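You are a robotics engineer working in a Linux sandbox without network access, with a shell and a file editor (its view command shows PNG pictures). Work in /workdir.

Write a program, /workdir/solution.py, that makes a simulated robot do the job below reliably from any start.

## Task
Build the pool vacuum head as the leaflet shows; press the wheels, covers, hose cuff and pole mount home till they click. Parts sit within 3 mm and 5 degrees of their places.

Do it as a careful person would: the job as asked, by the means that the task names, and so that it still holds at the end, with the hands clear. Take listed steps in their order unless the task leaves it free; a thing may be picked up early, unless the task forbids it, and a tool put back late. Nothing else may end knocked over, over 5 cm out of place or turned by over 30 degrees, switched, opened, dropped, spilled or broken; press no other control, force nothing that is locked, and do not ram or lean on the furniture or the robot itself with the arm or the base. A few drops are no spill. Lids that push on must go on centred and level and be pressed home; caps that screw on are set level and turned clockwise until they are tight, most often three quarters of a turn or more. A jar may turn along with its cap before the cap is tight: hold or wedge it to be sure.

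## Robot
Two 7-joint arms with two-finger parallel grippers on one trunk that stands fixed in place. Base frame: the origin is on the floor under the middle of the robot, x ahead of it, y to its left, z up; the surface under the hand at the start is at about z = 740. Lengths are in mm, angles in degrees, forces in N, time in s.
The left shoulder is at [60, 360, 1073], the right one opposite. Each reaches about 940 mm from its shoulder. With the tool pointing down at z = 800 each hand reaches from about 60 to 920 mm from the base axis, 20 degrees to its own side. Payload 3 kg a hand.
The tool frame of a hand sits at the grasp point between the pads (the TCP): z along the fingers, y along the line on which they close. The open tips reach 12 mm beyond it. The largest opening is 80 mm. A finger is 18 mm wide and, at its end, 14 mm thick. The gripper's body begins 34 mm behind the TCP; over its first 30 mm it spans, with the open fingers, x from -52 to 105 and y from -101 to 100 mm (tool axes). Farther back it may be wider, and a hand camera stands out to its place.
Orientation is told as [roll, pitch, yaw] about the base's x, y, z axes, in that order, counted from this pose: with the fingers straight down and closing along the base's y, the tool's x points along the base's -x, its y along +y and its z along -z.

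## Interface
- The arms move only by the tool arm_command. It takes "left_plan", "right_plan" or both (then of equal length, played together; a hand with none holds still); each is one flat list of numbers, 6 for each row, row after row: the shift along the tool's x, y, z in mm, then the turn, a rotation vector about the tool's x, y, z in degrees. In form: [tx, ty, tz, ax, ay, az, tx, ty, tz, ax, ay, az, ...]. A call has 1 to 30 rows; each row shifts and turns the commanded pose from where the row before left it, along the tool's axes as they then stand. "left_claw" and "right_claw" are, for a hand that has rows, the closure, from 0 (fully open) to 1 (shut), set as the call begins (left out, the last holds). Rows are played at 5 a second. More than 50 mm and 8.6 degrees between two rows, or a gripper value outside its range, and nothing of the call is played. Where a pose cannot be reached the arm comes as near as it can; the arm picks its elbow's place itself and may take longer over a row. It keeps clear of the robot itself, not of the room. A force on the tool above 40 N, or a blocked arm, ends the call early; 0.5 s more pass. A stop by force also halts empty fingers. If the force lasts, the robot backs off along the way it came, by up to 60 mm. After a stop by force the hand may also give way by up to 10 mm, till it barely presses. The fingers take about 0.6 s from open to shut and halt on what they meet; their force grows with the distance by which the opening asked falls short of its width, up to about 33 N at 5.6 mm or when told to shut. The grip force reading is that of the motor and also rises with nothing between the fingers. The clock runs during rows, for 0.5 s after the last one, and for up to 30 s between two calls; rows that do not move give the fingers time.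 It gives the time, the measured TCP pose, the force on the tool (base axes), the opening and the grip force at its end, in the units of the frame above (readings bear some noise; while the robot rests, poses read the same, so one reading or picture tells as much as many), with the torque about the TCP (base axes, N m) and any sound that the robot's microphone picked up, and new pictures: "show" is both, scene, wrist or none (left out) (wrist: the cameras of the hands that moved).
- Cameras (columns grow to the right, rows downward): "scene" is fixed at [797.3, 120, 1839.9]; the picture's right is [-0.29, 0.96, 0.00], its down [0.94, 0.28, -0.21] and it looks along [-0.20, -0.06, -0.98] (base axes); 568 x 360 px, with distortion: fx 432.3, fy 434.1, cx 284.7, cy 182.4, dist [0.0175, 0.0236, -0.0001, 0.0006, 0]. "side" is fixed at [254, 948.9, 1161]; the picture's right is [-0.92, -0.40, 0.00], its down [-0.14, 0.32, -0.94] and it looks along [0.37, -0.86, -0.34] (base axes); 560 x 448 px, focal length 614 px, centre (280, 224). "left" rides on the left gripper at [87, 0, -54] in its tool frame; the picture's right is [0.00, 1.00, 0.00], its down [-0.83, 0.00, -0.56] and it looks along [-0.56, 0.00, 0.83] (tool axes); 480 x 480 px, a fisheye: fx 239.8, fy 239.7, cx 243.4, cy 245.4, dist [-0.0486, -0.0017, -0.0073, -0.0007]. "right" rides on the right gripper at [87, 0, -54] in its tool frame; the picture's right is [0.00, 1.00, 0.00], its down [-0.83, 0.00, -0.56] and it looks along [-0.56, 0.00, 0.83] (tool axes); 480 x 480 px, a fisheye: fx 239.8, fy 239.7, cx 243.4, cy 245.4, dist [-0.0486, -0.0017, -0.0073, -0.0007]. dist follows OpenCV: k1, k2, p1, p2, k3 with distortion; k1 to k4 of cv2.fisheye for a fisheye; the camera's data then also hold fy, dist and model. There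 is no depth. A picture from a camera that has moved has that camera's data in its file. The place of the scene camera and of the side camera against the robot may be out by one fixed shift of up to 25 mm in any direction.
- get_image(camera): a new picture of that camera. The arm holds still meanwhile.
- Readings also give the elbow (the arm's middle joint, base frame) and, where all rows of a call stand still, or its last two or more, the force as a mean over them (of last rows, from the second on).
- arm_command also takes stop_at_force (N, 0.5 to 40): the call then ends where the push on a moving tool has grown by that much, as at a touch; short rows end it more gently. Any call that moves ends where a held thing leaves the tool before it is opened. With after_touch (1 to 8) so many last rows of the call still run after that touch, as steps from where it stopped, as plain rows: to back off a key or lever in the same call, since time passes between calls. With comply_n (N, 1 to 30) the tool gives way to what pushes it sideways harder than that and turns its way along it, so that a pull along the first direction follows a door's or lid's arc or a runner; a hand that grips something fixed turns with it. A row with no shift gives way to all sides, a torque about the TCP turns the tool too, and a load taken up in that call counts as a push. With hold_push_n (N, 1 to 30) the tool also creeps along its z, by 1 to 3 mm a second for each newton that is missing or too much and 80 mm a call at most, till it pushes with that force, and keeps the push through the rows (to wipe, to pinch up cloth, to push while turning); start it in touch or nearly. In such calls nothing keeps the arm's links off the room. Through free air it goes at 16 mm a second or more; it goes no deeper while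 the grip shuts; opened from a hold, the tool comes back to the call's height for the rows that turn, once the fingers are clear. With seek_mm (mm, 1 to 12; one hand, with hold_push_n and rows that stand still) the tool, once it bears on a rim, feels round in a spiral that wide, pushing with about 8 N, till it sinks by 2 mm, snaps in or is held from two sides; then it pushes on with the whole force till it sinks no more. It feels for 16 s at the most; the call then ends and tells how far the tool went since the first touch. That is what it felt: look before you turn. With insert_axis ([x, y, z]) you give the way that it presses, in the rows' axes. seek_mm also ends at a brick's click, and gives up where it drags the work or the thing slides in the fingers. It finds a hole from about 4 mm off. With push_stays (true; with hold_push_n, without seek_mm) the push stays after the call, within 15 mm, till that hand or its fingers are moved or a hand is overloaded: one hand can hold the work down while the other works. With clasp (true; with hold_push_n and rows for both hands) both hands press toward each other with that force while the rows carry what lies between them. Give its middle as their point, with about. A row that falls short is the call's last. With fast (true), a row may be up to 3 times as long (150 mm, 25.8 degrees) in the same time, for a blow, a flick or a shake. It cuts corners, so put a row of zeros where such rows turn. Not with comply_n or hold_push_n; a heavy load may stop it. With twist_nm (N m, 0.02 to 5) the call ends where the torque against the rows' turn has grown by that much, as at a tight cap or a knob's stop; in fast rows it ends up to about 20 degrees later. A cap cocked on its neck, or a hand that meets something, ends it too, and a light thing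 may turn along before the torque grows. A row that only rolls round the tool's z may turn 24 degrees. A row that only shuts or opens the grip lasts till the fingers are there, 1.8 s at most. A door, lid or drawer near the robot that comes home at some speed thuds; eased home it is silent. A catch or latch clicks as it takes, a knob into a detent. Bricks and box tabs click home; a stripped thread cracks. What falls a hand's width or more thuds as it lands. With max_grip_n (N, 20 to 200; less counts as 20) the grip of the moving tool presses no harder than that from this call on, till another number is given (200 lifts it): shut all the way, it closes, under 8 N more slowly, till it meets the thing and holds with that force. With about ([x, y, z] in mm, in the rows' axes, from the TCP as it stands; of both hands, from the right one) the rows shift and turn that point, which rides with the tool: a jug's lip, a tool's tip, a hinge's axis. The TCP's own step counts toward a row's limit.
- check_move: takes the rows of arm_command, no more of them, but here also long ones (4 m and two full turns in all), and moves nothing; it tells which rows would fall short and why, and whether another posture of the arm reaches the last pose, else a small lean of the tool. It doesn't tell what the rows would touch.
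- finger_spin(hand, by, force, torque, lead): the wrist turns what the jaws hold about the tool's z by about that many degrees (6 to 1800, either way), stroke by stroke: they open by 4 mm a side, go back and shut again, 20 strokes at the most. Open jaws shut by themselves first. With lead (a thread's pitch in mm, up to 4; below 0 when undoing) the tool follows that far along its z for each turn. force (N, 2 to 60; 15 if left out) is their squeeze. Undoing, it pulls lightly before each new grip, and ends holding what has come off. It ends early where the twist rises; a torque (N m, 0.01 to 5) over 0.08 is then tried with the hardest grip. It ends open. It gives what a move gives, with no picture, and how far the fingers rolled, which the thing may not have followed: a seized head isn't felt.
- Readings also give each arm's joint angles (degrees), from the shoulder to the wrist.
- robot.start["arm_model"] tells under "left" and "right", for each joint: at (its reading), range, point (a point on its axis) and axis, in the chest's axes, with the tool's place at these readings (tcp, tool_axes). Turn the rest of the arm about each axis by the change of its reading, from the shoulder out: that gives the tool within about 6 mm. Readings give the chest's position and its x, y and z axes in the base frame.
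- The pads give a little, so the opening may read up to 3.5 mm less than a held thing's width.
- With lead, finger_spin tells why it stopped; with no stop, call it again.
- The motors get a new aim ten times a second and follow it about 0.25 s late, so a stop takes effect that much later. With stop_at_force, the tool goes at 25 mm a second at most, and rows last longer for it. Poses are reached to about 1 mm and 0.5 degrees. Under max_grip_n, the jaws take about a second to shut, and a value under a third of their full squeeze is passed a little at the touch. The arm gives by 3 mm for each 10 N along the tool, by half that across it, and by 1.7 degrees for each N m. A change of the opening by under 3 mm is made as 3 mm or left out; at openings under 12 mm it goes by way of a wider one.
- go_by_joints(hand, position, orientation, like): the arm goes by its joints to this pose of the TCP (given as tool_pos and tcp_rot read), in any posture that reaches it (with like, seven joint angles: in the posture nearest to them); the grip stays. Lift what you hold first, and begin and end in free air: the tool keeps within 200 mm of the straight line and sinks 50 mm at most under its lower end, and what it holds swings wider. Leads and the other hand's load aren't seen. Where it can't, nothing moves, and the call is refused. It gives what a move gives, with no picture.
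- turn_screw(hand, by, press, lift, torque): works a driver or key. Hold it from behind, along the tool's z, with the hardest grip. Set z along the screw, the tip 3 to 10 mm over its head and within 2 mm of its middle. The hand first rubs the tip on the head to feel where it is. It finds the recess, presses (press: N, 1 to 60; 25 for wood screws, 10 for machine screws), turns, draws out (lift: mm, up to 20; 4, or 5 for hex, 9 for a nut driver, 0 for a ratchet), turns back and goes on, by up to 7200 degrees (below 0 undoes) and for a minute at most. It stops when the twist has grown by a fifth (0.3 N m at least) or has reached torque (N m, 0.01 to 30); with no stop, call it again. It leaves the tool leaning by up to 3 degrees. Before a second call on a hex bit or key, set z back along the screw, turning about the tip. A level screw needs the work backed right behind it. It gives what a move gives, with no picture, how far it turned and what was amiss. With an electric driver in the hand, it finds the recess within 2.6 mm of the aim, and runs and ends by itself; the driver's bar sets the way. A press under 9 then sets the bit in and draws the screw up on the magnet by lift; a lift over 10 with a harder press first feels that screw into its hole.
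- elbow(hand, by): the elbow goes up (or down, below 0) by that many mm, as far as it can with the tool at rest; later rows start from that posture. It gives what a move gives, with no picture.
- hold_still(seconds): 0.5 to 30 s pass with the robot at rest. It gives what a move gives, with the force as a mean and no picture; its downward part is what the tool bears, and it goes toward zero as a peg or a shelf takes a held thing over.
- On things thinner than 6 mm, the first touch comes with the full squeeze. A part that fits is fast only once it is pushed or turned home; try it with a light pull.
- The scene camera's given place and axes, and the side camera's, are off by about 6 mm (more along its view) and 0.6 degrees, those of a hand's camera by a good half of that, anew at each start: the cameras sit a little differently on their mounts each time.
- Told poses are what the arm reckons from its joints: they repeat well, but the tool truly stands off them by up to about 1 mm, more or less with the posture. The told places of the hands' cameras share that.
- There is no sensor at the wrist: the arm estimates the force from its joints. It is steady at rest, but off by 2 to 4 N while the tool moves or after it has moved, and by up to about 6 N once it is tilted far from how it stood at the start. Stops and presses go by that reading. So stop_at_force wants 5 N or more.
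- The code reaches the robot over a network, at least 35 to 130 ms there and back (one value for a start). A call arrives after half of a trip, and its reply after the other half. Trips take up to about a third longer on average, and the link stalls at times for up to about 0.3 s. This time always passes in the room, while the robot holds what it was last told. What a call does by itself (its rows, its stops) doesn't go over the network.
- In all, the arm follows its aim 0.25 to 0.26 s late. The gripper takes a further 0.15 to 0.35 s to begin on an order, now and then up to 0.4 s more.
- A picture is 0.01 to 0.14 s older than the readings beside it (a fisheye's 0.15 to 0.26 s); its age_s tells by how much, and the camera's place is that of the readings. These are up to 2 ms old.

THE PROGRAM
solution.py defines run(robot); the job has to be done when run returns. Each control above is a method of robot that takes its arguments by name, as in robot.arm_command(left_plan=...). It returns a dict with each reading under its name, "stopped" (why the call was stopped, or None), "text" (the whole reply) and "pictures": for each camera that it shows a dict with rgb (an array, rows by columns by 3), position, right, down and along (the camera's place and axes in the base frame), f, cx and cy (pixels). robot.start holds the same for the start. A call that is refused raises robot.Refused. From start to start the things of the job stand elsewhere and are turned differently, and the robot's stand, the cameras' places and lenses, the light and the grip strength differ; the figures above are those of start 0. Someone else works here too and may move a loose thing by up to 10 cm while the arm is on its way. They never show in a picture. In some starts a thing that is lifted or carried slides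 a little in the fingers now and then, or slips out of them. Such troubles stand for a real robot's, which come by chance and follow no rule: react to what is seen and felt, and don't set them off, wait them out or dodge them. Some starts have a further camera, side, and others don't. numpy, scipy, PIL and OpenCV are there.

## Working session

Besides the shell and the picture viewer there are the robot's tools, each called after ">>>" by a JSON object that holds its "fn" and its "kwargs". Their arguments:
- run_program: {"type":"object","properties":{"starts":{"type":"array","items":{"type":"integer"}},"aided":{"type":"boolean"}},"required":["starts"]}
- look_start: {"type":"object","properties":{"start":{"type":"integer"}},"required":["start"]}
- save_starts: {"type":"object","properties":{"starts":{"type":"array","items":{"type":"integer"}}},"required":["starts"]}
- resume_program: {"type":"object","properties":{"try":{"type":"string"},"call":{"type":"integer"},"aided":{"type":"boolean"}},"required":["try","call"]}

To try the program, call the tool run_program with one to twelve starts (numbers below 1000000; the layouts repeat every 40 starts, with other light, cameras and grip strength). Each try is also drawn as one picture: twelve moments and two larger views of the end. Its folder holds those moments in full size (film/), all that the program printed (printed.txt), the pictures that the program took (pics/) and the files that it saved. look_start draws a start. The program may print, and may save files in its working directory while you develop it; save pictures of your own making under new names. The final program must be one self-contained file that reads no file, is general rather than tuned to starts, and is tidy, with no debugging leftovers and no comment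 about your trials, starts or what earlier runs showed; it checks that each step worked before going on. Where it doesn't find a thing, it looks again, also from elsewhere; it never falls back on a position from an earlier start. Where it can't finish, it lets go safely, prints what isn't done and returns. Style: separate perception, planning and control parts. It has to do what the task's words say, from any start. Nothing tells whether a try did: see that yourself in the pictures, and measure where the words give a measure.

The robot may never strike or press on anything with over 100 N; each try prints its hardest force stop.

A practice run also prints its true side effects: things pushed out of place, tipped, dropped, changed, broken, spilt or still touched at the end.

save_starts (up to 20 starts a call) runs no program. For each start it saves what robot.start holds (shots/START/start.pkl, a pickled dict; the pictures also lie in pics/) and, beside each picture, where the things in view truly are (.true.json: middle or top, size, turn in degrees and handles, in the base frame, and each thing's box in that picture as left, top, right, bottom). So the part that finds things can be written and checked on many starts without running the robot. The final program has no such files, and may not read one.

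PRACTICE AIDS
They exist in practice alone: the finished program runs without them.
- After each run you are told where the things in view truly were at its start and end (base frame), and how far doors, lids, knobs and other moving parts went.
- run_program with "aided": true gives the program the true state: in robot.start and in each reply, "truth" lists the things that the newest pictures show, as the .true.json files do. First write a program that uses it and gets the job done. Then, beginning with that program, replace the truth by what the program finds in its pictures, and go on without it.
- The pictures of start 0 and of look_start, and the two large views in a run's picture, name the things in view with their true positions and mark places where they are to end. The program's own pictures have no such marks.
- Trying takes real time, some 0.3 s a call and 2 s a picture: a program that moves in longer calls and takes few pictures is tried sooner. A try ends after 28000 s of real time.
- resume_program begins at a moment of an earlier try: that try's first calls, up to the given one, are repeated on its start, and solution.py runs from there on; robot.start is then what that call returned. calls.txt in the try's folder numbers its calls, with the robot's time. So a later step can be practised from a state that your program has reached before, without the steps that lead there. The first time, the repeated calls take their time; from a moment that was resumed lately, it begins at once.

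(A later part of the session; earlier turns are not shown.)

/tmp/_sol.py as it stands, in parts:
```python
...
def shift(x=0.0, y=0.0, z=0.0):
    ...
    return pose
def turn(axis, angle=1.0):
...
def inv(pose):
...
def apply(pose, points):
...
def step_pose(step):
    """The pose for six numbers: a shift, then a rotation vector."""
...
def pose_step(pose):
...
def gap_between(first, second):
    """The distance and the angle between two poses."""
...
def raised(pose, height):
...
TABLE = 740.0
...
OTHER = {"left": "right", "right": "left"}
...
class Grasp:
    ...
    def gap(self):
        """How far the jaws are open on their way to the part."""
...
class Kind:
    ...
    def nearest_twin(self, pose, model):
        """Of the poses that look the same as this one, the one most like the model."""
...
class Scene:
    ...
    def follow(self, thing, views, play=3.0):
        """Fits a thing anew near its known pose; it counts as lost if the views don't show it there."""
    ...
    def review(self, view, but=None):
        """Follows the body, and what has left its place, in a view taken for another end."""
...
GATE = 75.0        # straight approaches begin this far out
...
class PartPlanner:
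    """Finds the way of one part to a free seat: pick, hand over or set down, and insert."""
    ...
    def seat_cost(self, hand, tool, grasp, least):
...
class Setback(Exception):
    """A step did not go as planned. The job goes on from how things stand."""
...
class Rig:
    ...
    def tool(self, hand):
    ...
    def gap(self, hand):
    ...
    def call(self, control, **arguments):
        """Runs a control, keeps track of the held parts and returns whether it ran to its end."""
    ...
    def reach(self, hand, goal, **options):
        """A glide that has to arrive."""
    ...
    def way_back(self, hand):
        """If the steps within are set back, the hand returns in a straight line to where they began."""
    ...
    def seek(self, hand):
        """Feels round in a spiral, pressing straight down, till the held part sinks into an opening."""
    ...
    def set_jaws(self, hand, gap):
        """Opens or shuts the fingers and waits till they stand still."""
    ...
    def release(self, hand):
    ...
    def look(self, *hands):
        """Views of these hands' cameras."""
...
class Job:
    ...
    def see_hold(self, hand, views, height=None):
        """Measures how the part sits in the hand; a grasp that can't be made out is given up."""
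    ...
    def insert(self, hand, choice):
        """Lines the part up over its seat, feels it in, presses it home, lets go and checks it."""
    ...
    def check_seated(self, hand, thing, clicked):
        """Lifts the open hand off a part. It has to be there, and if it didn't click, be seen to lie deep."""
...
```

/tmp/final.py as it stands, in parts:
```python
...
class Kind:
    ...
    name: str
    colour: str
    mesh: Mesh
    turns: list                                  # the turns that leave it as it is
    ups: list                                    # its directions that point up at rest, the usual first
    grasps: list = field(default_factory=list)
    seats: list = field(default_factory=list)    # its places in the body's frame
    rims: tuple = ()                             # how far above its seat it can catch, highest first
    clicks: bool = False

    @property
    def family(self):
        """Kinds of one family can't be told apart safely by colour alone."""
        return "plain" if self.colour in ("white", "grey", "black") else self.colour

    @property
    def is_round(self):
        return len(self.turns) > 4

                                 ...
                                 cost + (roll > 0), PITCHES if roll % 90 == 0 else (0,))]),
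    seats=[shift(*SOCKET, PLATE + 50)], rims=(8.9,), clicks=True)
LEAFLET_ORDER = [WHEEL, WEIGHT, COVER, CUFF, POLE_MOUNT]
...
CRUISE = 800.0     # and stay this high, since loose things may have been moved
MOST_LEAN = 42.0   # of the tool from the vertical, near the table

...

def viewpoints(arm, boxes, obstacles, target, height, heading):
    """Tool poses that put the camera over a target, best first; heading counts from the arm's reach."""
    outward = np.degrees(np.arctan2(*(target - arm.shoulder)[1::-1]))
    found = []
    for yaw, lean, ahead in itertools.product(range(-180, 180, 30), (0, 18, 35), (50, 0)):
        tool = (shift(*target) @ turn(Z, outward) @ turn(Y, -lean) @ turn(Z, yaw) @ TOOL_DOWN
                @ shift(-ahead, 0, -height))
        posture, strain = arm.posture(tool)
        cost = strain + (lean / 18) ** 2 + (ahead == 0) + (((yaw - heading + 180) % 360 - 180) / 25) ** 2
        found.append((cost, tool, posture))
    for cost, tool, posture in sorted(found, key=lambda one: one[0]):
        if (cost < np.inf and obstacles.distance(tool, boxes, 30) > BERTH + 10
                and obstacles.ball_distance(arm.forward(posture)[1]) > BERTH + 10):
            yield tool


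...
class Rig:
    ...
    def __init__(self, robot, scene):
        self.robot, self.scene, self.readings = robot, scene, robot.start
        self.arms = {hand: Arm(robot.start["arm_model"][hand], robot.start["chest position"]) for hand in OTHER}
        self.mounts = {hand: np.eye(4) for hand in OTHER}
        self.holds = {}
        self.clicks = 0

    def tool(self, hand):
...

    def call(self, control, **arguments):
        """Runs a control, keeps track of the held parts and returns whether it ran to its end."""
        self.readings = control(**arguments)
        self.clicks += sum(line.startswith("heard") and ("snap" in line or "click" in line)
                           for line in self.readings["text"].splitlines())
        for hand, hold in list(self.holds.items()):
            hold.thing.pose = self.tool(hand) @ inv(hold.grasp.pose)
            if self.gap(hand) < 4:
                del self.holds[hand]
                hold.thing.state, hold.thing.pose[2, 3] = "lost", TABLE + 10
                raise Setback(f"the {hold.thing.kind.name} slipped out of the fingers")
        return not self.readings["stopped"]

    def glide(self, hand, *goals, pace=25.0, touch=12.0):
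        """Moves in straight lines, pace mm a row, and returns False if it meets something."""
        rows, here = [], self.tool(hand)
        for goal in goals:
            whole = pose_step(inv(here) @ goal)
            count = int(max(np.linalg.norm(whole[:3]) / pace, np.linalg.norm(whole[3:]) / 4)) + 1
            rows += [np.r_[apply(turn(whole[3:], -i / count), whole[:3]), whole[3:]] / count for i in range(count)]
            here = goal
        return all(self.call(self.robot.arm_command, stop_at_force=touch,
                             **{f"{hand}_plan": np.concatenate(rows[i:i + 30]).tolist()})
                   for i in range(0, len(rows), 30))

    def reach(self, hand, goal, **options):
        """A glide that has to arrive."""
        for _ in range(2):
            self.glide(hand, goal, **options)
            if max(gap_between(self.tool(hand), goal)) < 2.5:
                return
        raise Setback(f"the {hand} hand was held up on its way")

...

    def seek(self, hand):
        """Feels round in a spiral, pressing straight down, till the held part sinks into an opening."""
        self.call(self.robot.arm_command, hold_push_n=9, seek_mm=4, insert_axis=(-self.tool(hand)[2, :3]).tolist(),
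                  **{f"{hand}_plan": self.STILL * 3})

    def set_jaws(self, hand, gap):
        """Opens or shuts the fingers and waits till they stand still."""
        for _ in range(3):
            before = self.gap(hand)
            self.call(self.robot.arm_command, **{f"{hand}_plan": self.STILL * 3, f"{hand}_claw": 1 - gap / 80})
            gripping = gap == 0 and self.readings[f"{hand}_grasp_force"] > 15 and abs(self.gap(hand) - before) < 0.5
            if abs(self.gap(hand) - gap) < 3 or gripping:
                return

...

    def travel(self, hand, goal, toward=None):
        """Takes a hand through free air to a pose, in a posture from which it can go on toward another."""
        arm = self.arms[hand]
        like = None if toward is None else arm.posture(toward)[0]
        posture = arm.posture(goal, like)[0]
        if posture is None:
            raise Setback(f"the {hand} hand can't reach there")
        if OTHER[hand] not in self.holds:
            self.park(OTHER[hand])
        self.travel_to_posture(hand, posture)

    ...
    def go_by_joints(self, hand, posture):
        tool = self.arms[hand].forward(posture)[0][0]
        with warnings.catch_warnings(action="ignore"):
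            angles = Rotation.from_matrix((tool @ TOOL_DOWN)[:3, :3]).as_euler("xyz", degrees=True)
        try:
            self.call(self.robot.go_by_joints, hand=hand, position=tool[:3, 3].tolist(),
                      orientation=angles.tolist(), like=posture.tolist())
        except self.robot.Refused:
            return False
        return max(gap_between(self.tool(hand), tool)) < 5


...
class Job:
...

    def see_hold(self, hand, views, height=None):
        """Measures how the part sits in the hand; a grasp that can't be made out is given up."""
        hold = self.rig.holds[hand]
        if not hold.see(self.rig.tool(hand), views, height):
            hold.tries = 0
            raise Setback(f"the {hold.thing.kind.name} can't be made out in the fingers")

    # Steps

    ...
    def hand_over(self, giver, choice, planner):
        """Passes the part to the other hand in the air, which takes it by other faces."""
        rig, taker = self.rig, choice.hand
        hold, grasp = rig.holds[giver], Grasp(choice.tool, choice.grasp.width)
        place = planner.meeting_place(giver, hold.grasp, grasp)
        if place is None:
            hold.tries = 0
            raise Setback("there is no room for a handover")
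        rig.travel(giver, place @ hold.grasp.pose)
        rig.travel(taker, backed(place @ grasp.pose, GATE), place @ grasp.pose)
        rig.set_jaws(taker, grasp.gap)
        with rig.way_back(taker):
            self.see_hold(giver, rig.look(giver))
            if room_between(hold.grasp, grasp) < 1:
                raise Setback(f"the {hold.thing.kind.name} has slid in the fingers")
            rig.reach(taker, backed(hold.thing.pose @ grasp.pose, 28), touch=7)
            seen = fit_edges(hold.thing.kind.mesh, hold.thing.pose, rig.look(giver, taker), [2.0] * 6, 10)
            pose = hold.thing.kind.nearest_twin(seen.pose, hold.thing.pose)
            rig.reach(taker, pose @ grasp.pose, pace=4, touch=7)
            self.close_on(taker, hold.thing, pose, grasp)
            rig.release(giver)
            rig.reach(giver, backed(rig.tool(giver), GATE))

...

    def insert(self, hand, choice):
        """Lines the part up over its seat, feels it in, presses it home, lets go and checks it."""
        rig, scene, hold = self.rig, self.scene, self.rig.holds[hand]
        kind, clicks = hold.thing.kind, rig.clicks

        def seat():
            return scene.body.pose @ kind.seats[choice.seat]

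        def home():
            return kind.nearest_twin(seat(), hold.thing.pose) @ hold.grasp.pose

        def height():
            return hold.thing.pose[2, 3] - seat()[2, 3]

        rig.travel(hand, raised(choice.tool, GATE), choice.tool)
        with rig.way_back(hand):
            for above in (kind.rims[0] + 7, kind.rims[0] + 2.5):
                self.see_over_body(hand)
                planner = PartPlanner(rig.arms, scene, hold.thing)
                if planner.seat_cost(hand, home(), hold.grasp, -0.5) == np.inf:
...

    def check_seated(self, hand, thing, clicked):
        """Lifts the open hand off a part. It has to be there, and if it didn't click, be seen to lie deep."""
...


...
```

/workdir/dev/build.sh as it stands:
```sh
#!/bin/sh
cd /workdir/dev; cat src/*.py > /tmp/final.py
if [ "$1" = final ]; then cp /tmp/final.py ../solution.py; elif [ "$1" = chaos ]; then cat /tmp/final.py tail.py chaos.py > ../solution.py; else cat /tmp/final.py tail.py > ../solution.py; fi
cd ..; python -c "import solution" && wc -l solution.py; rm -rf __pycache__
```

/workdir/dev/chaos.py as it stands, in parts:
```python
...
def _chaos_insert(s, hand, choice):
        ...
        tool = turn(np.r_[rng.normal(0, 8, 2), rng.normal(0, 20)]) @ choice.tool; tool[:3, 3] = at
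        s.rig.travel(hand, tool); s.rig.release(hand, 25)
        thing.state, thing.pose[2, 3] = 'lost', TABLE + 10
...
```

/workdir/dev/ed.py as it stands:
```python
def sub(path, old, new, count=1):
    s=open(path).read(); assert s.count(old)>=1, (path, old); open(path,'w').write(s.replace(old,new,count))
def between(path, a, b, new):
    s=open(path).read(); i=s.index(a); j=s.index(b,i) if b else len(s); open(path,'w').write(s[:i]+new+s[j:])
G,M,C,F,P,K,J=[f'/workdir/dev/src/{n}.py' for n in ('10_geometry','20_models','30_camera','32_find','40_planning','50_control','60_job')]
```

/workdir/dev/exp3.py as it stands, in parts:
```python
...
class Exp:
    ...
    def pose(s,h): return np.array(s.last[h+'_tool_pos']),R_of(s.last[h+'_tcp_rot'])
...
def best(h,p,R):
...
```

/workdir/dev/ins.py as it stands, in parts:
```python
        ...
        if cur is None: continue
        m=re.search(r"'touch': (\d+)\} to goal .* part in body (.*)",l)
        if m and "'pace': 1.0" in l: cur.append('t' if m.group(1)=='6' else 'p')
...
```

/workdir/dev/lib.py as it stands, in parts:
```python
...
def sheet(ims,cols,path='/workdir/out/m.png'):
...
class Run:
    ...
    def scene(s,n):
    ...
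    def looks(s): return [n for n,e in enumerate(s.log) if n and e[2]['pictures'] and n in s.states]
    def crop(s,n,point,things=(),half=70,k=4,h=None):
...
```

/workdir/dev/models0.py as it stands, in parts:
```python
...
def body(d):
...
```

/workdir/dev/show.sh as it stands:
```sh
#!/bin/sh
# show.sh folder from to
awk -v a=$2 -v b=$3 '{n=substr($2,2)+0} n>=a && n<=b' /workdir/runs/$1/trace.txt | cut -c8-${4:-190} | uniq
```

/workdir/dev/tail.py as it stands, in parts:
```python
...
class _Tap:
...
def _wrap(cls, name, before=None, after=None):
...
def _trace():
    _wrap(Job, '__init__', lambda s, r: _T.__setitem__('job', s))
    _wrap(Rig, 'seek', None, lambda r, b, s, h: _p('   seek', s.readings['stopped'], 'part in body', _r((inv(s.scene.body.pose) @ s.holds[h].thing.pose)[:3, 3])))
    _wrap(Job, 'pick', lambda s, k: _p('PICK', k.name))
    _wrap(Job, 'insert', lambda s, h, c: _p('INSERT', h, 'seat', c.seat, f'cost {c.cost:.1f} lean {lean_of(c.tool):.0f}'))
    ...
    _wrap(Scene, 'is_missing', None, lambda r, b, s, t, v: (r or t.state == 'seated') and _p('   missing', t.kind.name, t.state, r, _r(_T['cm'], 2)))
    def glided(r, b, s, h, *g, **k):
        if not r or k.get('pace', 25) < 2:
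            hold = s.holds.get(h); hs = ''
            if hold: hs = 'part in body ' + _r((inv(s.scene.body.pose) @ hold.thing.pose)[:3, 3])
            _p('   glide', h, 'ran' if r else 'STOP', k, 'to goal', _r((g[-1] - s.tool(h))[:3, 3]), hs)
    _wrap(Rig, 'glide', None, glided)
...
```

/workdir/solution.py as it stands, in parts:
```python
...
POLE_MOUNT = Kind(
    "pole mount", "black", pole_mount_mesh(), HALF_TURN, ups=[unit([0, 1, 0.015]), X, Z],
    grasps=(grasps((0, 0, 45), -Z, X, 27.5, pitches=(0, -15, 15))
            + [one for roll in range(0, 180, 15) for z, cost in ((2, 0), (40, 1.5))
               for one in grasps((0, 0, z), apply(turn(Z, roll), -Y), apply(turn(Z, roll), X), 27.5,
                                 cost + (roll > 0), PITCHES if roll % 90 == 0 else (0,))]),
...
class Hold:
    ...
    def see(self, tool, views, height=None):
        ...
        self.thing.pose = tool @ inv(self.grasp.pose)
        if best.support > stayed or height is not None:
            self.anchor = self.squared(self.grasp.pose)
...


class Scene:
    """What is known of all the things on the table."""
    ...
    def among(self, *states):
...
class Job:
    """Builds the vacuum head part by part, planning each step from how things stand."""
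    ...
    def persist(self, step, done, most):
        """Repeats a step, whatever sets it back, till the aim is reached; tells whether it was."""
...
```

```bash
cd /workdir/dev; cp -r src /tmp/src_015; cat > t.py <<'E'
from ed import *
# commanded pose tracking
sub(K,'''        self.holds = {}
        self.clicks = 0
''','''        self.aims = {hand: self.tool(hand) for hand in OTHER}  # the commanded poses, from which rows count
        self.holds = {}
        self.clicks = 0
''')
between(K,'    def call(self, control','    def reach(self','''    def call(self, control, **arguments):
        """Runs a control, keeps track of the held parts and returns whether it ran to its end."""
        self.readings = control(**arguments)
        self.clicks += sum(line.startswith("heard") and ("snap" in line or "click" in line)
                           for line in self.readings["text"].splitlines())
        for hand, hold in list(self.holds.items()):
            hold.thing.pose = self.tool(hand) @ inv(hold.grasp.pose)
            if self.gap(hand) < 4:
                del self.holds[hand]
                self.aims[hand] = self.tool(hand)
                hold.thing.state, hold.thing.pose[2, 3] = "lost", TABLE + 10
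                raise Setback(f"the {hold.thing.kind.name} slipped out of the fingers")
        return not self.readings["stopped"]

    def glide(self, hand, goal, pace=25.0, touch=12.0):
        """Moves in a straight line, pace mm a row, and returns False if it meets something."""
        start = self.aims[hand] if max(gap_between(self.aims[hand], self.tool(hand))) < 2 else self.tool(hand)
        way, spin = np.split(pose_step(inv(start) @ goal), 2)
        count = int(max(np.linalg.norm(way) / pace, np.linalg.norm(spin) / 4)) + 1
        rows = [np.r_[apply(turn(spin, -i / count), way), spin] / count for i in range(count)]
        arrived = all(self.call(self.robot.arm_command, stop_at_force=touch,
                                **{f"{hand}_plan": np.concatenate(rows[i:i + 30]).tolist()})
                      for i in range(0, count, 30))
        share = 1.0 if arrived else (inv(start) @ self.tool(hand))[:3, 3] @ way / (way @ way + 1e-9)
        self.aims[hand] = start @ step_pose(share * np.r_[way, spin])
        return arrived

''')
between(K,'    def seek(self','    def set_jaws','')
sub(K,'''        except self.robot.Refused:
            return False
        return''','''        except self.robot.Refused:
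            return False
        self.aims[hand] = tool
        return''')
sub(M,'''    clicks: bool = False
''','''    clicks: bool = False
    snug_corner: tuple = None                    # of a foot that fits too closely to go in straight
''')
sub(M,'rims=(8.9,), clicks=True)','rims=(8.9,), clicks=True, snug_corner=(19.8, 12.95, -50))')
sub(P,'''def viewpoints(''','''def corner_first(kind, seat, inset, height):
    """A snug part's pose when it leans so that one corner of its foot leads.

    That corner is at this height over its place in the seat, and inset from both its walls.
    """
    corner = np.array(kind.snug_corner)
    lean = turn(np.degrees([-LEAD / 2 / corner[1], LEAD / 2 / corner[0], 0]))
    return seat @ shift(-inset, -inset, height) @ shift(*corner) @ lean @ shift(*-corner)


def viewpoints(''')
sub(P,'''MOST_LEAN =''','''LEAD = 3.0         # a leading corner lies this much lower than the two next to it
MOST_LEAN =''')
between(J,'    def insert(self','    def check_seated','''    def insert(self, hand, choice):
        """Brings the part over its seat, works it in, lets go and checks it."""
        rig, thing = self.rig, self.rig.holds[hand].thing
        rig.travel(hand, raised(choice.tool, GATE), choice.tool)
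        insertion = Insertion(rig, hand, choice.seat)
        with rig.way_back(hand):
            insertion.line_up()
            if not (insertion.lean_in() if thing.kind.snug_corner else insertion.feel_in()):
                raise Setback(f"the {thing.kind.name} would not go in")
        rig.release(hand)
        thing.state, thing.seat = "seated", choice.seat
        self.check_seated(hand, thing, insertion.clicked)

''')
between(J,'    def see_hold(self','    # Steps','')
sub(J,'self.see_hold(giver, rig.look(giver))','rig.see_hold(giver, rig.look(giver))')
sub(K,'''    def travel(self, hand, goal''','''    def see_hold(self, hand, views, height=None):
        """Measures how the part sits in the hand; a grasp that can't be made out is given up."""
        hold = self.holds[hand]
        if not hold.see(self.tool(hand), views, height):
            hold.tries = 0
            raise Setback(f"the {hold.thing.kind.name} can't be made out in the fingers")

    def travel(self, hand, goal''')
open(K,'a').write('''

class Insertion:
    """The last stretch of a held part's way into its seat, by sight and by touch."""

    OFFSETS = [(0, 0), (0, 0), (1, 1), (-1, -1), (1, -1), (-1, 1)]   # of the tries, from where the seat is seen

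    def __init__(self, rig, hand, seat):
        self.rig, self.hand, self.scene, self.hold = rig, hand, rig.scene, rig.holds[hand]
        self.kind, self.clicks = self.hold.thing.kind, rig.clicks
        self.place = self.kind.seats[seat]

    @property
    def seat(self):
        return self.scene.body.pose @ self.place

    @property
    def clicked(self):
        return self.rig.clicks > self.clicks

    @property
    def height(self):
        """How far the part is above its seat."""
        return self.hold.thing.pose[2, 3] - self.seat[2, 3]

    def tool_for(self, pose):
        """The tool's pose that puts the part where it would be at home if its seat were moved to this pose."""
        home = self.kind.nearest_twin(self.seat, self.hold.thing.pose) @ self.hold.grasp.pose
        return pose @ inv(self.seat) @ home

    def see(self, height=None):
        """Measures the part in the hand and the body under it in one picture."""
        view, = self.rig.look(self.hand)
        self.rig.see_hold(self.hand, [view], height)
        self.scene.follow(self.scene.body, [view], 4.0)
        self.scene.review(view, but=self.scene.body)
        if self.scene.body.state == "lost":
            raise Setback("the body is no longer where it was")

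    def line_up(self):
        """Comes down to just above the seat's rim, correcting the aim from two pictures."""
        for above in (7, 2.5):
            self.see()
            planner = PartPlanner(self.rig.arms, self.scene, self.hold.thing)
            if planner.seat_cost(self.hand, self.tool_for(self.seat), self.hold.grasp, -0.5) == np.inf:
                raise Setback(f"the {self.kind.name} can't be brought to its seat as it is")
            self.rig.reach(self.hand, self.tool_for(raised(self.seat, self.kind.rims[0] + above)), pace=12, touch=7)

    def feel_in(self):
        """Lowers the part gently. Where it catches, it is lifted, seen anew and tried a little to one side."""
        rig, hand = self.rig, self.hand
        for attempt, offset in enumerate(self.OFFSETS):
            if attempt:
                rim = min(self.kind.rims, key=lambda rim: abs(rim - self.height))
                error = self.height - rim
                rig.glide(hand, raised(rig.aims[hand], max(-error, 0) + 3.5), pace=3)
                self.see(self.hold.thing.pose[2, 3] - error if abs(error) < 3.5 else None)
                rig.glide(hand, self.tool_for(self.seat @ shift(*offset, self.height)), pace=1.5, touch=6)
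            rig.glide(hand, self.tool_for(self.seat @ shift(*offset, -3)), pace=1.0, touch=6)
            if self.press_home():
                return True
        self.hold.tries = 0
        return False

    def lean_in(self):
        """Dips one corner into the opening, slides it into the opening's corner, then rights the part."""
        rig, hand, rim = self.rig, self.hand, self.kind.rims[0]

        def leaning(inset, height):
            return self.tool_for(corner_first(self.kind, self.seat, inset, height))

        rig.reach(hand, leaning(2.5, rim + 2.5), pace=4, touch=7)
        rig.glide(hand, leaning(2.5, rim - 2 * LEAD), pace=1.0, touch=6)
        height = (rig.tool(hand) - leaning(0, 0))[2, 3]
        if height > rim - LEAD / 4:
            return False
        rig.glide(hand, leaning(-2, max(height + 0.3, rim - LEAD)), pace=1.0)
        if rig.glide(hand, leaning(-1.5, rim - 2 * LEAD), pace=1.0):
            rig.glide(hand, self.tool_for(raised(self.seat, rim - 2 * LEAD)), pace=2.0)
        return self.press_home()

    def press_home(self):
        """Presses a part that has entered its seat, harder each time, till it clicks; tells if it is home."""
        if self.kind.clicks and self.height < 0.6 * self.kind.rims[-1]:
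            for force in (22, 31, 35):
                if not self.clicked:
                    self.rig.glide(self.hand, raised(self.rig.aims[self.hand], -self.height - 22), pace=1.0, touch=force)
        return self.clicked or self.height < (1.0 if self.kind.clicks else 2.0)
''')
T='/workdir/dev/tail.py'
between(T,"    _wrap(Rig, 'seek'","    _wrap(Job, 'pick'",'')
sub(T,"def glided(r, b, s, h, *g, **k):","def glided(r, b, s, h, g, **k):")
sub(T,"(g[-1] - s.tool(h))","(g - s.tool(h))")
sub(T,"or k.get('pace', 25) < 2:","or k.get('pace', 25) < 2.5:")
sub('/workdir/dev/chaos.py',"s.rig.release(hand, 25)","s.rig.holds.pop(hand); s.rig.set_jaws(hand, min(80, choice.grasp.width + 25))")
E
python t.py; grep -n "glide(" src/*.py | cut -c1-150; ./build.sh
```

```text
src/50_control.py:61:    def glide(self, hand, goal, pace=25.0, touch=12.0):
src/50_control.py:77:            self.glide(hand, goal, **options)
src/50_control.py:89:            self.glide(hand, start, touch=20)
src/50_control.py:139:                self.glide(hand, raised(self.tool(hand), 35))
src/50_control.py:219:                rig.glide(hand, raised(rig.aims[hand], max(-error, 0) + 3.5), pace=3)
src/50_control.py:221:                rig.glide(hand, self.tool_for(self.seat @ shift(*offset, self.height)), pace=1.5, touch=6)
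src/50_control.py:222:            rig.glide(hand, self.tool_for(self.seat @ shift(*offset, -3)), pace=1.0, touch=6)
src/50_control.py:236:        rig.glide(hand, leaning(2.5, rim - 2 * LEAD), pace=1.0, touch=6)
src/50_control.py:240:        rig.glide(hand, leaning(-2, max(height + 0.3, rim - LEAD)), pace=1.0)
src/50_control.py:241:        if rig.glide(hand, leaning(-1.5, rim - 2 * LEAD), pace=1.0):
src/50_control.py:242:            rig.glide(hand, self.tool_for(raised(self.seat, rim - 2 * LEAD)), pace=2.0)
src/50_control.py:250:                    self.rig.glide(self.hand, raised(self.rig.aims[self.hand], -self.height - 22), pace=1.0, touch=force)
src/60_job.py:240:        rig.glide(hand, raised(choice.tool, 12), touch=7)
src/60_job.py:241:        rig.glide(hand, raised(choice.tool, -12), pace=1.5, touch=6)
2022 solution.py
```

```bash
cd /workdir/dev; cat > t.py <<'E'
from ed import *
sub(K,"self.tool(hand))) < 2 else","self.tool(hand))) < 3 else")
sub(K,"start @ step_pose(share * np.r_[way, spin])","start @ shift(*share * way) @ turn(spin, np.clip(share, 0, 1))")
sub(F,"if best.support > stayed or height is not None:","if best.support > stayed or height is not None or kind is POLE_MOUNT:")
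E
python t.py; cat > only.py <<'E'

# ---- development test: the pole mount alone ----
Scene.next_kind = lambda s: POLE_MOUNT
def _only_build(s):
    if s.persist(s.take_stock, lambda: s.scene.among('loose')[2:], 3):
        s.persist(s.advance, lambda: s.scene.among('seated'), 12)
Job.build = _only_build
E
./build.sh; cat only.py >> ../solution.py
```

```text
2022 solution.py
```

>>> {"fn": "run_program", "kwargs": {"starts": [48,55,58,61,63,53,50,52], "aided": true}}

```text
start 48: the program ran to its end; ended at 191 s after 81 calls; force stops 0; side effects: none; picture: runs/016_start48/film.png
truly, at the start (base frame, mm): vacuum head body middle [610.0, 0.0, 755.0], turned -90.0 degrees; ballast weight middle [597.0, -505.0, 748.0], turned 131.0 degrees; ballast weight middle [406.0, -130.0, 748.0], turned -34.0 degrees; ballast weight middle [571.0, -316.0, 748.0], turned 96.0 degrees; ballast weight middle [565.0, -440.0, 748.0], turned 81.0 degrees; wheel middle [409.0, 68.0, 754.0], turned 86.0 degrees; wheel middle [450.0, 240.0, 754.0], turned -76.0 degrees; wheel middle [529.0, 371.0, 754.0], turned -177.0 degrees; wheel middle [423.0, -36.0, 754.0], turned 171.0 degrees; weight cover middle [710.0, -343.0, 750.0], turned -81.0 degrees; weight cover middle [769.0, -210.0, 750.0], turned -174.0 degrees; hose cuff middle [822.0, 274.0, 761.0], turned -116.0 degrees; pole mount middle [778.0, 142.0, 754.0], turned 33.0 degrees; wheel holder middle [590.0, 255.0, 758.0], turned -90.0 degrees
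truly, at the end (base frame, mm): vacuum head body middle [611.0, 0.0, 755.0], turned -90.0 degrees; ballast weight middle [597.0, -505.0, 748.0], turned 131.0 degrees; ballast weight middle [406.0, -130.0, 748.0], turned -34.0 degrees; ballast weight middle [571.0, -316.0, 748.0], turned 96.0 degrees; ballast weight middle [565.0, -440.0, 748.0], turned 81.0 degrees; wheel middle [409.0, 68.0, 754.0], turned 86.0 degrees; wheel middle [450.0, 240.0, 754.0], turned -76.0 degrees; wheel middle [529.0, 371.0, 754.0], turned -177.0 degrees; wheel middle [423.0, -36.0, 754.0], turned 171.0 degrees; weight cover middle [710.0, -343.0, 750.0], turned -81.0 degrees; weight cover middle [769.0, -210.0, 750.0], turned -174.0 degrees; hose cuff middle [822.0, 274.0, 761.0], turned -116.0 degrees; pole mount middle [655.0, 0.0, 803.0], turned 90.0 degrees
Not fitted: 4 x wheel, 4 x weight, 2 x cover, 1 x hose cuff.

start 55: the program ran to its end; ended at 176 s after 77 calls; force stops 0; side effects: none; picture: runs/016_start55/film.png
truly, at the start (base frame, mm): vacuum head body middle [510.0, 74.0, 755.0], turned 144.0 degrees; ballast weight middle [683.0, -170.0, 748.0], turned -86.0 degrees; ballast weight middle [718.0, -262.0, 748.0], turned -83.0 degrees; ballast weight middle [428.0, -134.0, 748.0], turned 160.0 degrees; ballast weight middle [617.0, -217.0, 748.0], turned 109.0 degrees; wheel middle [692.0, 292.0, 754.0], turned 51.0 degrees; wheel middle [771.0, 270.0, 754.0], turned -163.0 degrees; wheel middle [577.0, 471.0, 754.0], turned -156.0 degrees; wheel middle [748.0, 51.0, 754.0], turned -56.0 degrees; weight cover middle [594.0, -280.0, 750.0], turned -85.0 degrees; weight cover middle [414.0, -279.0, 750.0], turned -149.0 degrees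; hose cuff middle [726.0, 162.0, 761.0], turned 94.0 degrees; pole mount middle [816.0, 464.0, 754.0], turned 11.0 degrees; wheel holder middle [590.0, 305.0, 758.0], turned -90.0 degrees; leaflet middle [941.0, 50.0, 873.0], turned -83.0 degrees
truly, at the end (base frame, mm): vacuum head body middle [511.0, 74.0, 755.0], turned 144.0 degrees; ballast weight middle [683.0, -170.0, 748.0], turned -86.0 degrees; ballast weight middle [718.0, -262.0, 748.0], turned -83.0 degrees; ballast weight middle [428.0, -134.0, 748.0], turned 160.0 degrees; ballast weight middle [617.0, -217.0, 748.0], turned 109.0 degrees; wheel middle [692.0, 292.0, 754.0], turned 51.0 degrees; wheel middle [771.0, 270.0, 754.0], turned -163.0 degrees; wheel middle [577.0, 471.0, 754.0], turned -156.0 degrees; wheel middle [748.0, 51.0, 754.0], turned -56.0 degrees; weight cover middle [594.0, -280.0, 750.0], turned -85.0 degrees; weight cover middle [414.0, -279.0, 750.0], turned -149.0 degrees; hose cuff middle [726.0, 162.0, 761.0], turned 94.0 degrees; pole mount middle [485.0, 39.0, 803.0], turned 144.0 degrees; wheel holder middle [590.0, 305.0, 758.0], turned -90.0 degrees
Not fitted: 4 x wheel, 4 x weight, 2 x cover, 1 x hose cuff.

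start 58: the program ran to its end; ended at 184 s after 83 calls; force stops 0; side effects: none; picture: runs/016_start58/film.png
truly, at the start (base frame, mm): vacuum head body middle [584.0, -6.0, 755.0], turned -179.0 degrees; ballast weight middle [593.0, -556.0, 748.0], turned 160.0 degrees; ballast weight middle [679.0, -453.0, 748.0], turned 1.0 degrees; ballast weight middle [679.0, -287.0, 748.0], turned 59.0 degrees; ballast weight middle [514.0, -427.0, 748.0], turned 98.0 degrees; wheel middle [711.0, 156.0, 754.0], turned 39.0 degrees; wheel middle [709.0, 296.0, 754.0], turned -52.0 degrees; wheel middle [400.0, 161.0, 754.0], turned -114.0 degrees; wheel middle [820.0, 256.0, 754.0], turned 28.0 degrees; weight cover middle [462.0, -145.0, 750.0], turned 79.0 degrees; weight cover middle [647.0, -372.0, 750.0], turned 104.0 degrees; hose cuff middle [636.0, -166.0, 761.0], turned 49.0 degrees; pole mount middle [854.0, 139.0, 754.0], turned -142.0 degrees; wheel holder middle [590.0, 155.0, 758.0], turned -90.0 degrees; leaflet middle [930.0, -122.0, 873.0], turned -91.0 degrees
truly, at the end (base frame, mm): vacuum head body middle [584.0, -5.0, 755.0], turned -180.0 degrees; ballast weight middle [593.0, -556.0, 748.0], turned 160.0 degrees; ballast weight middle [679.0, -453.0, 748.0], turned 1.0 degrees; ballast weight middle [679.0, -287.0, 748.0], turned 59.0 degrees; ballast weight middle [514.0, -427.0, 748.0], turned 98.0 degrees; wheel middle [711.0, 156.0, 754.0], turned 39.0 degrees; wheel middle [709.0, 296.0, 754.0], turned -52.0 degrees; wheel middle [400.0, 161.0, 754.0], turned -114.0 degrees; wheel middle [820.0, 256.0, 754.0], turned 28.0 degrees; weight cover middle [462.0, -145.0, 750.0], turned 79.0 degrees; weight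 cover middle [647.0, -372.0, 750.0], turned 104.0 degrees; hose cuff middle [636.0, -166.0, 761.0], turned 49.0 degrees; pole mount middle [584.0, -49.0, 803.0], turned 0.0 degrees
Not fitted: 4 x wheel, 4 x weight, 2 x cover, 1 x hose cuff.

start 61: the program ran to its end; ended at 177 s after 76 calls; force stops 0; side effects: none; picture: runs/016_start61/film.png
truly, at the start (base frame, mm): vacuum head body middle [676.0, 15.0, 755.0], turned 89.0 degrees; ballast weight middle [798.0, -318.0, 748.0], turned 86.0 degrees; ballast weight middle [807.0, -237.0, 748.0], turned -91.0 degrees; ballast weight middle [657.0, -273.0, 748.0], turned -156.0 degrees; ballast weight middle [656.0, -472.0, 748.0], turned -69.0 degrees; wheel middle [502.0, 69.0, 754.0], turned 46.0 degrees; wheel middle [814.0, 49.0, 754.0], turned -123.0 degrees; wheel middle [493.0, 268.0, 754.0], turned -114.0 degrees; wheel middle [793.0, 262.0, 754.0], turned 157.0 degrees; weight cover middle [474.0, -75.0, 750.0], turned -17.0 degrees; weight cover middle [645.0, -374.0, 750.0], turned -111.0 degrees; hose cuff middle [819.0, 120.0, 761.0], turned 179.0 degrees; pole mount middle [619.0, 383.0, 754.0], turned 16.0 degrees; wheel holder middle [640.0, 255.0, 758.0], turned -90.0 degrees; leaflet middle [968.0, -105.0, 873.0], turned -91.0 degrees
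truly, at the end (base frame, mm): vacuum head body middle [677.0, 16.0, 755.0], turned 89.0 degrees; ballast weight middle [798.0, -318.0, 748.0], turned 86.0 degrees; ballast weight middle [807.0, -237.0, 748.0], turned -91.0 degrees; ballast weight middle [657.0, -273.0, 748.0], turned -156.0 degrees; ballast weight middle [656.0, -472.0, 748.0], turned -69.0 degrees; wheel middle [502.0, 69.0, 754.0], turned 46.0 degrees; wheel middle [814.0, 49.0, 754.0], turned -123.0 degrees; wheel middle [493.0, 268.0, 754.0], turned -114.0 degrees; wheel middle [793.0, 262.0, 754.0], turned 157.0 degrees; weight cover middle [474.0, -75.0, 750.0], turned -17.0 degrees; weight cover middle [645.0, -374.0, 750.0], turned -111.0 degrees; hose cuff middle [819.0, 120.0, 761.0], turned 179.0 degrees; pole mount middle [633.0, 16.0, 803.0], turned 89.0 degrees
Not fitted: 4 x wheel, 4 x weight, 2 x cover, 1 x hose cuff.

start 63: the program ran to its end; ended at 180 s after 76 calls; force stops 0; side effects: none; picture: runs/016_start63/film.png
truly, at the start (base frame, mm): vacuum head body middle [644.0, 123.0, 755.0], turned -91.0 degrees; ballast weight middle [512.0, 141.0, 748.0], turned -39.0 degrees; ballast weight middle [490.0, 6.0, 748.0], turned 140.0 degrees; ballast weight middle [505.0, -118.0, 748.0], turned 97.0 degrees; ballast weight middle [714.0, -92.0, 748.0], turned 152.0 degrees; wheel middle [640.0, 346.0, 764.0], turned 90.0 degrees; wheel middle [781.0, 287.0, 754.0], turned 123.0 degrees; wheel middle [869.0, 395.0, 754.0], turned 21.0 degrees; wheel middle [612.0, 482.0, 754.0], turned -103.0 degrees; weight cover middle [486.0, -210.0, 750.0], turned -75.0 degrees; weight cover middle [804.0, -283.0, 750.0], turned -2.0 degrees; hose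 cuff middle [436.0, 358.0, 761.0], turned -63.0 degrees; pole mount middle [784.0, 402.0, 754.0], turned -1.0 degrees; wheel holder middle [640.0, 355.0, 758.0], turned -90.0 degrees; leaflet middle [959.0, 125.0, 873.0], turned -91.0 degrees
truly, at the end (base frame, mm): vacuum head body middle [645.0, 124.0, 755.0], turned -91.0 degrees; ballast weight middle [512.0, 141.0, 748.0], turned -39.0 degrees; ballast weight middle [490.0, 6.0, 748.0], turned 140.0 degrees; ballast weight middle [505.0, -118.0, 748.0], turned 97.0 degrees; ballast weight middle [714.0, -92.0, 748.0], turned 152.0 degrees; wheel middle [640.0, 346.0, 764.0], turned 90.0 degrees; wheel middle [781.0, 287.0, 754.0], turned 123.0 degrees; wheel middle [869.0, 395.0, 754.0], turned 21.0 degrees; wheel middle [612.0, 482.0, 754.0], turned -103.0 degrees; weight cover middle [486.0, -210.0, 750.0], turned -75.0 degrees; weight cover middle [804.0, -283.0, 750.0], turned -2.0 degrees; hose cuff middle [436.0, 358.0, 761.0], turned -63.0 degrees; pole mount middle [689.0, 123.0, 803.0], turned 89.0 degrees
Not fitted: 4 x wheel, 4 x weight, 2 x cover, 1 x hose cuff.

start 53: the program ran to its end; ended at 172 s after 76 calls; force stops 0; side effects: none; picture: runs/016_start53/film.png
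truly, at the start (base frame, mm): vacuum head body middle [476.0, 97.0, 755.0], turned 91.0 degrees; ballast weight middle [710.0, 117.0, 748.0], turned -132.0 degrees; ballast weight middle [681.0, -7.0, 748.0], turned -149.0 degrees; ballast weight middle [809.0, 130.0, 748.0], turned 94.0 degrees; ballast weight middle [615.0, -32.0, 748.0], turned 3.0 degrees; wheel middle [687.0, 210.0, 754.0], turned 60.0 degrees; wheel middle [503.0, 366.0, 754.0], turned 129.0 degrees; wheel middle [572.0, 492.0, 754.0], turned 63.0 degrees; wheel middle [905.0, 456.0, 754.0], turned 173.0 degrees; weight cover middle [825.0, -207.0, 750.0], turned -41.0 degrees; weight cover middle [600.0, -330.0, 750.0], turned -79.0 degrees; hose cuff middle [774.0, -45.0, 761.0], turned 134.0 degrees; pole mount middle [713.0, 484.0, 754.0], turned 9.0 degrees; wheel holder middle [640.0, 355.0, 758.0], turned -90.0 degrees
truly, at the end (base frame, mm): vacuum head body middle [476.0, 99.0, 755.0], turned 92.0 degrees; ballast weight middle [710.0, 117.0, 748.0], turned -132.0 degrees; ballast weight middle [681.0, -7.0, 748.0], turned -149.0 degrees; ballast weight middle [809.0, 130.0, 748.0], turned 94.0 degrees; ballast weight middle [615.0, -32.0, 748.0], turned 3.0 degrees; wheel middle [687.0, 210.0, 754.0], turned 60.0 degrees; wheel middle [503.0, 366.0, 754.0], turned 129.0 degrees; wheel middle [572.0, 492.0, 754.0], turned 63.0 degrees; wheel middle [905.0, 456.0, 754.0], turned 173.0 degrees; weight cover middle [825.0, -207.0, 750.0], turned -41.0 degrees; weight cover middle [600.0, -330.0, 750.0], turned -79.0 degrees; hose cuff middle [774.0, -45.0, 761.0], turned 134.0 degrees; pole mount middle [432.0, 98.0, 803.0], turned 92.0 degrees
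Not fitted: 4 x wheel, 4 x weight, 2 x cover, 1 x hose cuff.

start 50: the program ran to its end; ended at 194 s after 82 calls; force stops 0; side effects: none; picture: runs/016_start50/film.png
truly, at the start (base frame, mm): vacuum head body middle [662.0, 56.0, 755.0], turned -91.0 degrees; ballast weight middle [689.0, -198.0, 748.0], turned 69.0 degrees; ballast weight middle [504.0, -78.0, 748.0], turned -157.0 degrees; ballast weight middle [784.0, 16.0, 748.0], turned -159.0 degrees; ballast weight middle [674.0, -140.0, 748.0], turned 74.0 degrees; wheel middle [645.0, 413.0, 754.0], turned -82.0 degrees; wheel middle [771.0, 399.0, 754.0], turned 33.0 degrees; wheel middle [515.0, 37.0, 754.0], turned 152.0 degrees; wheel middle [760.0, 256.0, 754.0], turned -156.0 degrees; weight cover middle [668.0, -440.0, 750.0], turned -90.0 degrees; weight cover middle [778.0, -328.0, 750.0], turned -51.0 degrees; hose cuff middle [872.0, 453.0, 761.0], turned -7.0 degrees; pole mount middle [513.0, 194.0, 754.0], turned -24.0 degrees; wheel holder middle [640.0, 305.0, 758.0], turned -90.0 degrees
truly, at the end (base frame, mm): vacuum head body middle [662.0, 56.0, 755.0], turned -92.0 degrees; ballast weight middle [689.0, -198.0, 748.0], turned 69.0 degrees; ballast weight middle [504.0, -78.0, 748.0], turned -157.0 degrees; ballast weight middle [784.0, 16.0, 748.0], turned -159.0 degrees; ballast weight middle [674.0, -140.0, 748.0], turned 74.0 degrees; wheel middle [645.0, 413.0, 754.0], turned -82.0 degrees; wheel middle [771.0, 399.0, 754.0], turned 33.0 degrees; wheel middle [515.0, 37.0, 754.0], turned 152.0 degrees; wheel middle [760.0, 256.0, 754.0], turned -156.0 degrees; weight cover middle [668.0, -440.0, 750.0], turned -90.0 degrees; weight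 cover middle [778.0, -328.0, 750.0], turned -51.0 degrees; hose cuff middle [872.0, 453.0, 761.0], turned -7.0 degrees; pole mount middle [706.0, 55.0, 803.0], turned 88.0 degrees
Not fitted: 4 x wheel, 4 x weight, 2 x cover, 1 x hose cuff.

start 52: the program ran to its end; ended at 179 s after 81 calls; force stops 0; side effects: none; picture: runs/016_start52/film.png
truly, at the start (base frame, mm): vacuum head body middle [591.0, 53.0, 755.0], turned -90.0 degrees; ballast weight middle [565.0, -345.0, 748.0], turned 164.0 degrees; ballast weight middle [723.0, -99.0, 748.0], turned -145.0 degrees; ballast weight middle [390.0, -53.0, 748.0], turned -73.0 degrees; ballast weight middle [724.0, -15.0, 748.0], turned -102.0 degrees; wheel middle [590.0, 437.0, 754.0], turned -36.0 degrees; wheel middle [712.0, 410.0, 754.0], turned -114.0 degrees; wheel middle [858.0, 257.0, 754.0], turned -49.0 degrees; wheel middle [779.0, 336.0, 754.0], turned 57.0 degrees; weight cover middle [481.0, -201.0, 750.0], turned 159.0 degrees; weight cover middle [682.0, -310.0, 750.0], turned 46.0 degrees; hose cuff middle [425.0, 399.0, 761.0], turned -32.0 degrees; pole mount middle [819.0, 441.0, 754.0], turned -149.0 degrees; wheel holder middle [590.0, 305.0, 758.0], turned -90.0 degrees
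truly, at the end (base frame, mm): vacuum head body middle [591.0, 53.0, 755.0], turned -90.0 degrees; ballast weight middle [565.0, -345.0, 748.0], turned 164.0 degrees; ballast weight middle [723.0, -99.0, 748.0], turned -145.0 degrees; ballast weight middle [390.0, -53.0, 748.0], turned -73.0 degrees; ballast weight middle [724.0, -15.0, 748.0], turned -102.0 degrees; wheel middle [590.0, 437.0, 754.0], turned -36.0 degrees; wheel middle [712.0, 410.0, 754.0], turned -114.0 degrees; wheel middle [858.0, 257.0, 754.0], turned -49.0 degrees; wheel middle [779.0, 336.0, 754.0], turned 57.0 degrees; weight cover middle [481.0, -201.0, 750.0], turned 159.0 degrees; weight cover middle [682.0, -310.0, 750.0], turned 46.0 degrees; hose cuff middle [425.0, 399.0, 761.0], turned -32.0 degrees; pole mount middle [635.0, 53.0, 803.0], turned 90.0 degrees; wheel holder middle [590.0, 305.0, 758.0], turned -90.0 degrees
Not fitted: 4 x wheel, 4 x weight, 2 x cover, 1 x hose cuff.
```

```bash
cd /workdir/runs; python ../dev/ins.py 016; for s in 48 55 58 61 63 53 50 52; do echo "== $s"; grep -E "glide|snap|SETBACK" 016_start$s/trace.txt | cut -c8-130 | sed "s/'pace': //; s/'touch': //"; done
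```

```text
pole mount {'t!': 8}
== 48
#44  SETBACK the pole mount is no longer where it was
#73     glide right ran {1.0, 6} to goal -0.5 -0.5 -3.6 part in body 1.1 47.9 72.0
#74     glide right ran {1.0} to goal 0.6 0.7 3.2 part in body 6.6 51.4 69.2
#75     glide right ran {1.0} to goal -0.1 0.2 -0.9 part in body 5.8 51.5 69.3
#76     glide right ran {2.0} to goal -1.2 0.0 -0.2 part in body -0.2 45.1 66.1
#77     text arm_command ['heard: snap']
#77     glide right STOP {1.0, 22} to goal -0.6 -1.2 -22.1 part in body -1.4 45.0 62.9
== 55
#69     glide right STOP {1.0, 6} to goal 0.6 0.3 -3.9 part in body 1.7 47.9 72.3
#70     glide right ran {1.0} to goal -0.5 -0.2 -0.8 part in body 5.4 51.4 73.4
#71     glide right ran {1.0} to goal 0.4 -0.0 -0.6 part in body 5.7 51.6 69.0
#72     glide right ran {2.0} to goal 0.3 -0.3 -0.4 part in body 0.4 43.8 66.3
#73     text arm_command ['heard: snap']
#73     glide right STOP {1.0, 22} to goal -0.9 -1.0 -23.1 part in body -0.2 42.5 63.7
== 58
#75     glide right STOP {1.0, 6} to goal 0.1 0.1 -4.5 part in body 1.7 47.7 72.9
#76     glide right ran {1.0} to goal 0.3 -0.1 0.6 part in body 6.2 51.9 72.6
#77     glide right ran {1.0} to goal 0.6 0.2 0.1 part in body 6.1 51.7 68.3
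#78     glide right ran {2.0} to goal 0.4 0.2 0.3 part in body 0.3 44.1 65.6
#79     text arm_command ['heard: snap']
#79     glide right STOP {1.0, 22} to goal -0.3 0.6 -22.6 part in body -0.5 44.5 63.9
== 61
#68     glide right STOP {1.0, 6} to goal -0.5 -0.5 -4.0 part in body 2.1 47.0 72.4
#69     glide right ran {1.0} to goal -0.9 0.6 0.2 part in body 5.4 50.9 72.6
#70     glide right ran {1.0} to goal -0.3 0.1 0.1 part in body 5.4 51.1 68.4
#71     glide right ran {2.0} to goal 0.1 0.1 0.7 part in body -0.1 43.9 65.2
#72     text arm_command ['heard: snap']
#72     glide right STOP {1.0, 22} to goal -1.3 -1.0 -21.9 part in body 0.9 42.2 63.6
== 63
#68     glide right STOP {1.0, 6} to goal -0.4 -0.2 -4.2 part in body 1.3 47.9 72.6
#69     glide right ran {1.0} to goal 0.7 -0.3 0.4 part in body 5.7 51.2 72.5
#70     glide right ran {1.0} to goal -0.2 0.5 -0.2 part in body 6.0 51.7 68.6
#71     glide right ran {2.0} to goal 0.3 -0.1 0.3 part in body -0.1 43.9 65.6
#72     text arm_command ['heard: snap']
#72     glide right STOP {1.0, 22} to goal -0.6 -1.3 -22.2 part in body -1.5 44.9 63.5
== 53
#68     glide right STOP {1.0, 6} to goal -0.1 -0.8 -3.7 part in body 2.2 47.5 72.1
#69     glide right ran {1.0} to goal 0.2 -0.6 0.5 part in body 6.4 52.3 71.9
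#70     glide right ran {1.0} to goal -0.1 -1.0 0.2 part in body 6.4 51.5 68.2
#71     glide right ran {2.0} to goal 0.9 -0.7 0.5 part in body 0.7 44.8 65.4
#72     text arm_command ['heard: snap']
#72     glide right STOP {1.0, 22} to goal 0.3 -1.3 -21.9 part in body 1.4 44.1 63.3
== 50
#44  SETBACK the pole mount is no longer where it was
#74     glide right STOP {1.0, 6} to goal 0.1 0.5 -3.9 part in body 1.9 47.5 72.3
#75     glide right ran {1.0} to goal 0.7 -0.4 -0.8 part in body 5.4 51.2 73.4
#76     glide right ran {1.0} to goal 0.2 0.1 -0.4 part in body 5.4 51.4 68.8
#77     glide right ran {2.0} to goal 0.1 0.6 -0.7 part in body 0.4 43.9 66.6
#78     text arm_command ['heard: snap']
#78     glide right STOP {1.0, 22} to goal -0.4 -0.5 -23.4 part in body -0.7 44.4 63.8
== 52
#73     glide right STOP {1.0, 6} to goal -0.3 0.4 -4.3 part in body 2.0 47.8 72.7
#74     glide right ran {1.0} to goal -0.3 -0.2 -0.1 part in body 5.9 52.2 73.1
#75     glide right ran {1.0} to goal -0.3 0.3 0.2 part in body 5.9 51.8 68.2
#76     glide right ran {2.0} to goal 0.1 0.1 -0.3 part in body 0.0 43.8 66.2
#77     text arm_command ['heard: snap']
#77     glide right STOP {1.0, 22} to goal -0.8 0.3 -22.7 part in body 0.1 44.8 63.4
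```

```bash
cd /workdir/dev; python - <<'E'
from ed import *
sub(K,"self.tool(hand))) < 3 else","self.tool(hand))) < 8 else")
sub(K,"leaning(2.5, rim - 2 * LEAD), pace=1.0, touch=6","leaning(2.5, rim - 3 * LEAD), pace=1.0, touch=6")
E
./show.sh 015_start53 404 500 170 | grep -E "find|LOOKFOR|SETBACK|follow pole" | head -40
cat > t.py <<'E'
from lib import *
R=Run('015_start53'); L=[n for n in R.looks() if 404<n<490]; print(L)
sheet([R.crop(n,(456,97,799),half=90,k=2) for n in L[:6]],3)
E
python t.py
```

```text
#404 SETBACK the pole mount slipped out of the fingers
#405 LOOKFOR pole mount
#410    find pole mount 1 thorough ['pole mount 211 205 759 up 0.2 1.0 0.0 q0.35 err -247 107 -42 tilt 37']
#414    follow pole mount 1 False q0.03 211.4 205.1 759.0 d 0.0 0.0 0.0 0.0deg  err -247 107 -42 tilt 37
#414    find pole mount 1  []
#414 SETBACK the pole mount is no longer where it was
#415 LOOKFOR pole mount
#420    find pole mount 1 thorough ['pole mount 462 94 790 up -0.2 0.9 0.5 q0.35 err 4 -4 -11 tilt 37']
#423    follow pole mount 1 True q0.35 463.1 96.4 790.7 d 1.4 2.7 0.8 4.4deg  err 5 -2 -10 tilt 37
#423    follow pole mount 1 True q0.35 462.8 96.4 791.2 d -0.3 -0.0 0.6 1.1deg  err 5 -2 -10 tilt 37
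#425    follow pole mount 1 True q0.38 462.4 96.1 789.4 d -0.3 -0.3 -1.8 3.0deg  err 4 -2 -12 tilt 37
#425    follow pole mount 2 True q0.35 462.8 96.0 789.2 d 0.3 -0.1 -0.2 0.5deg  err 5 -2 -12 tilt 37
#427 SETBACK the left hand was held up on its way
#432    follow pole mount 1 True q0.31 459.5 93.0 789.2 d -3.2 -3.0 -0.0 4.8deg  err 4 -4 -10 tilt 40
#432    follow pole mount 1 True q0.33 459.0 93.1 789.6 d -0.6 0.1 0.4 3.2deg  err 3 -4 -9 tilt 40
#434    follow pole mount 1 False q0.28 459.0 93.1 789.6 d 0.0 0.0 0.0 0.0deg  err 3 -4 -9 tilt 40
#434    find pole mount 1  []
#434 SETBACK the pole mount is no longer where it was
#435 LOOKFOR pole mount
#440    find pole mount 1 thorough ['pole mount 277 -115 810 up 0.0 1.0 0.3 q0.40 err -179 -212 11 tilt 40']
#443    follow pole mount 1 False q0.00 276.7 -114.8 810.2 d 0.0 0.0 0.0 0.0deg  err -179 -212 11 tilt 40
#443    find pole mount 1  []
#443 SETBACK the pole mount is no longer where it was
#444 LOOKFOR pole mount
#449    find pole mount 1 thorough ['pole mount 231 -316 799 up 0.8 0.6 -0.0 q0.33 err -225 -413 0 tilt 40']
#450 SETBACK the left arm found no free way
#450 SETBACK the left arm found no free way
#450 SETBACK the left arm found no free way
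#453    follow pole mount 1 False q0.18 231.4 -316.1 799.1 d 0.0 0.0 0.0 0.0deg  err -225 -413 0 tilt 40
#453    find pole mount 1  []
#453 SETBACK the pole mount is no longer where it was
#454 LOOKFOR pole mount
#459    find pole mount 1 thorough []
#461    find pole mount 1 thorough []
#487    find pole mount 1  ['pole mount 167 440 754 up -0.0 1.0 0.0 q0.33 err -289 343 -45 tilt 40']
#487 SETBACK the right arm found no free way
#487 SETBACK the right arm found no free way
#491    follow pole mount 1 False q0.03 167.1 440.1 753.9 d 0.0 0.0 0.0 0.0deg  err -289 343 -45 tilt 40
#491    find pole mount 1  []
#491 SETBACK the pole mount is no longer where it was
[408, 410, 414, 418, 420, 423, 425, 432, 434, 438, 440, 443, 447, 449, 453, 457, 459, 461, 464, 466, 468, 470, 472, 474, 477, 479, 481, 483, 485, 487]
```

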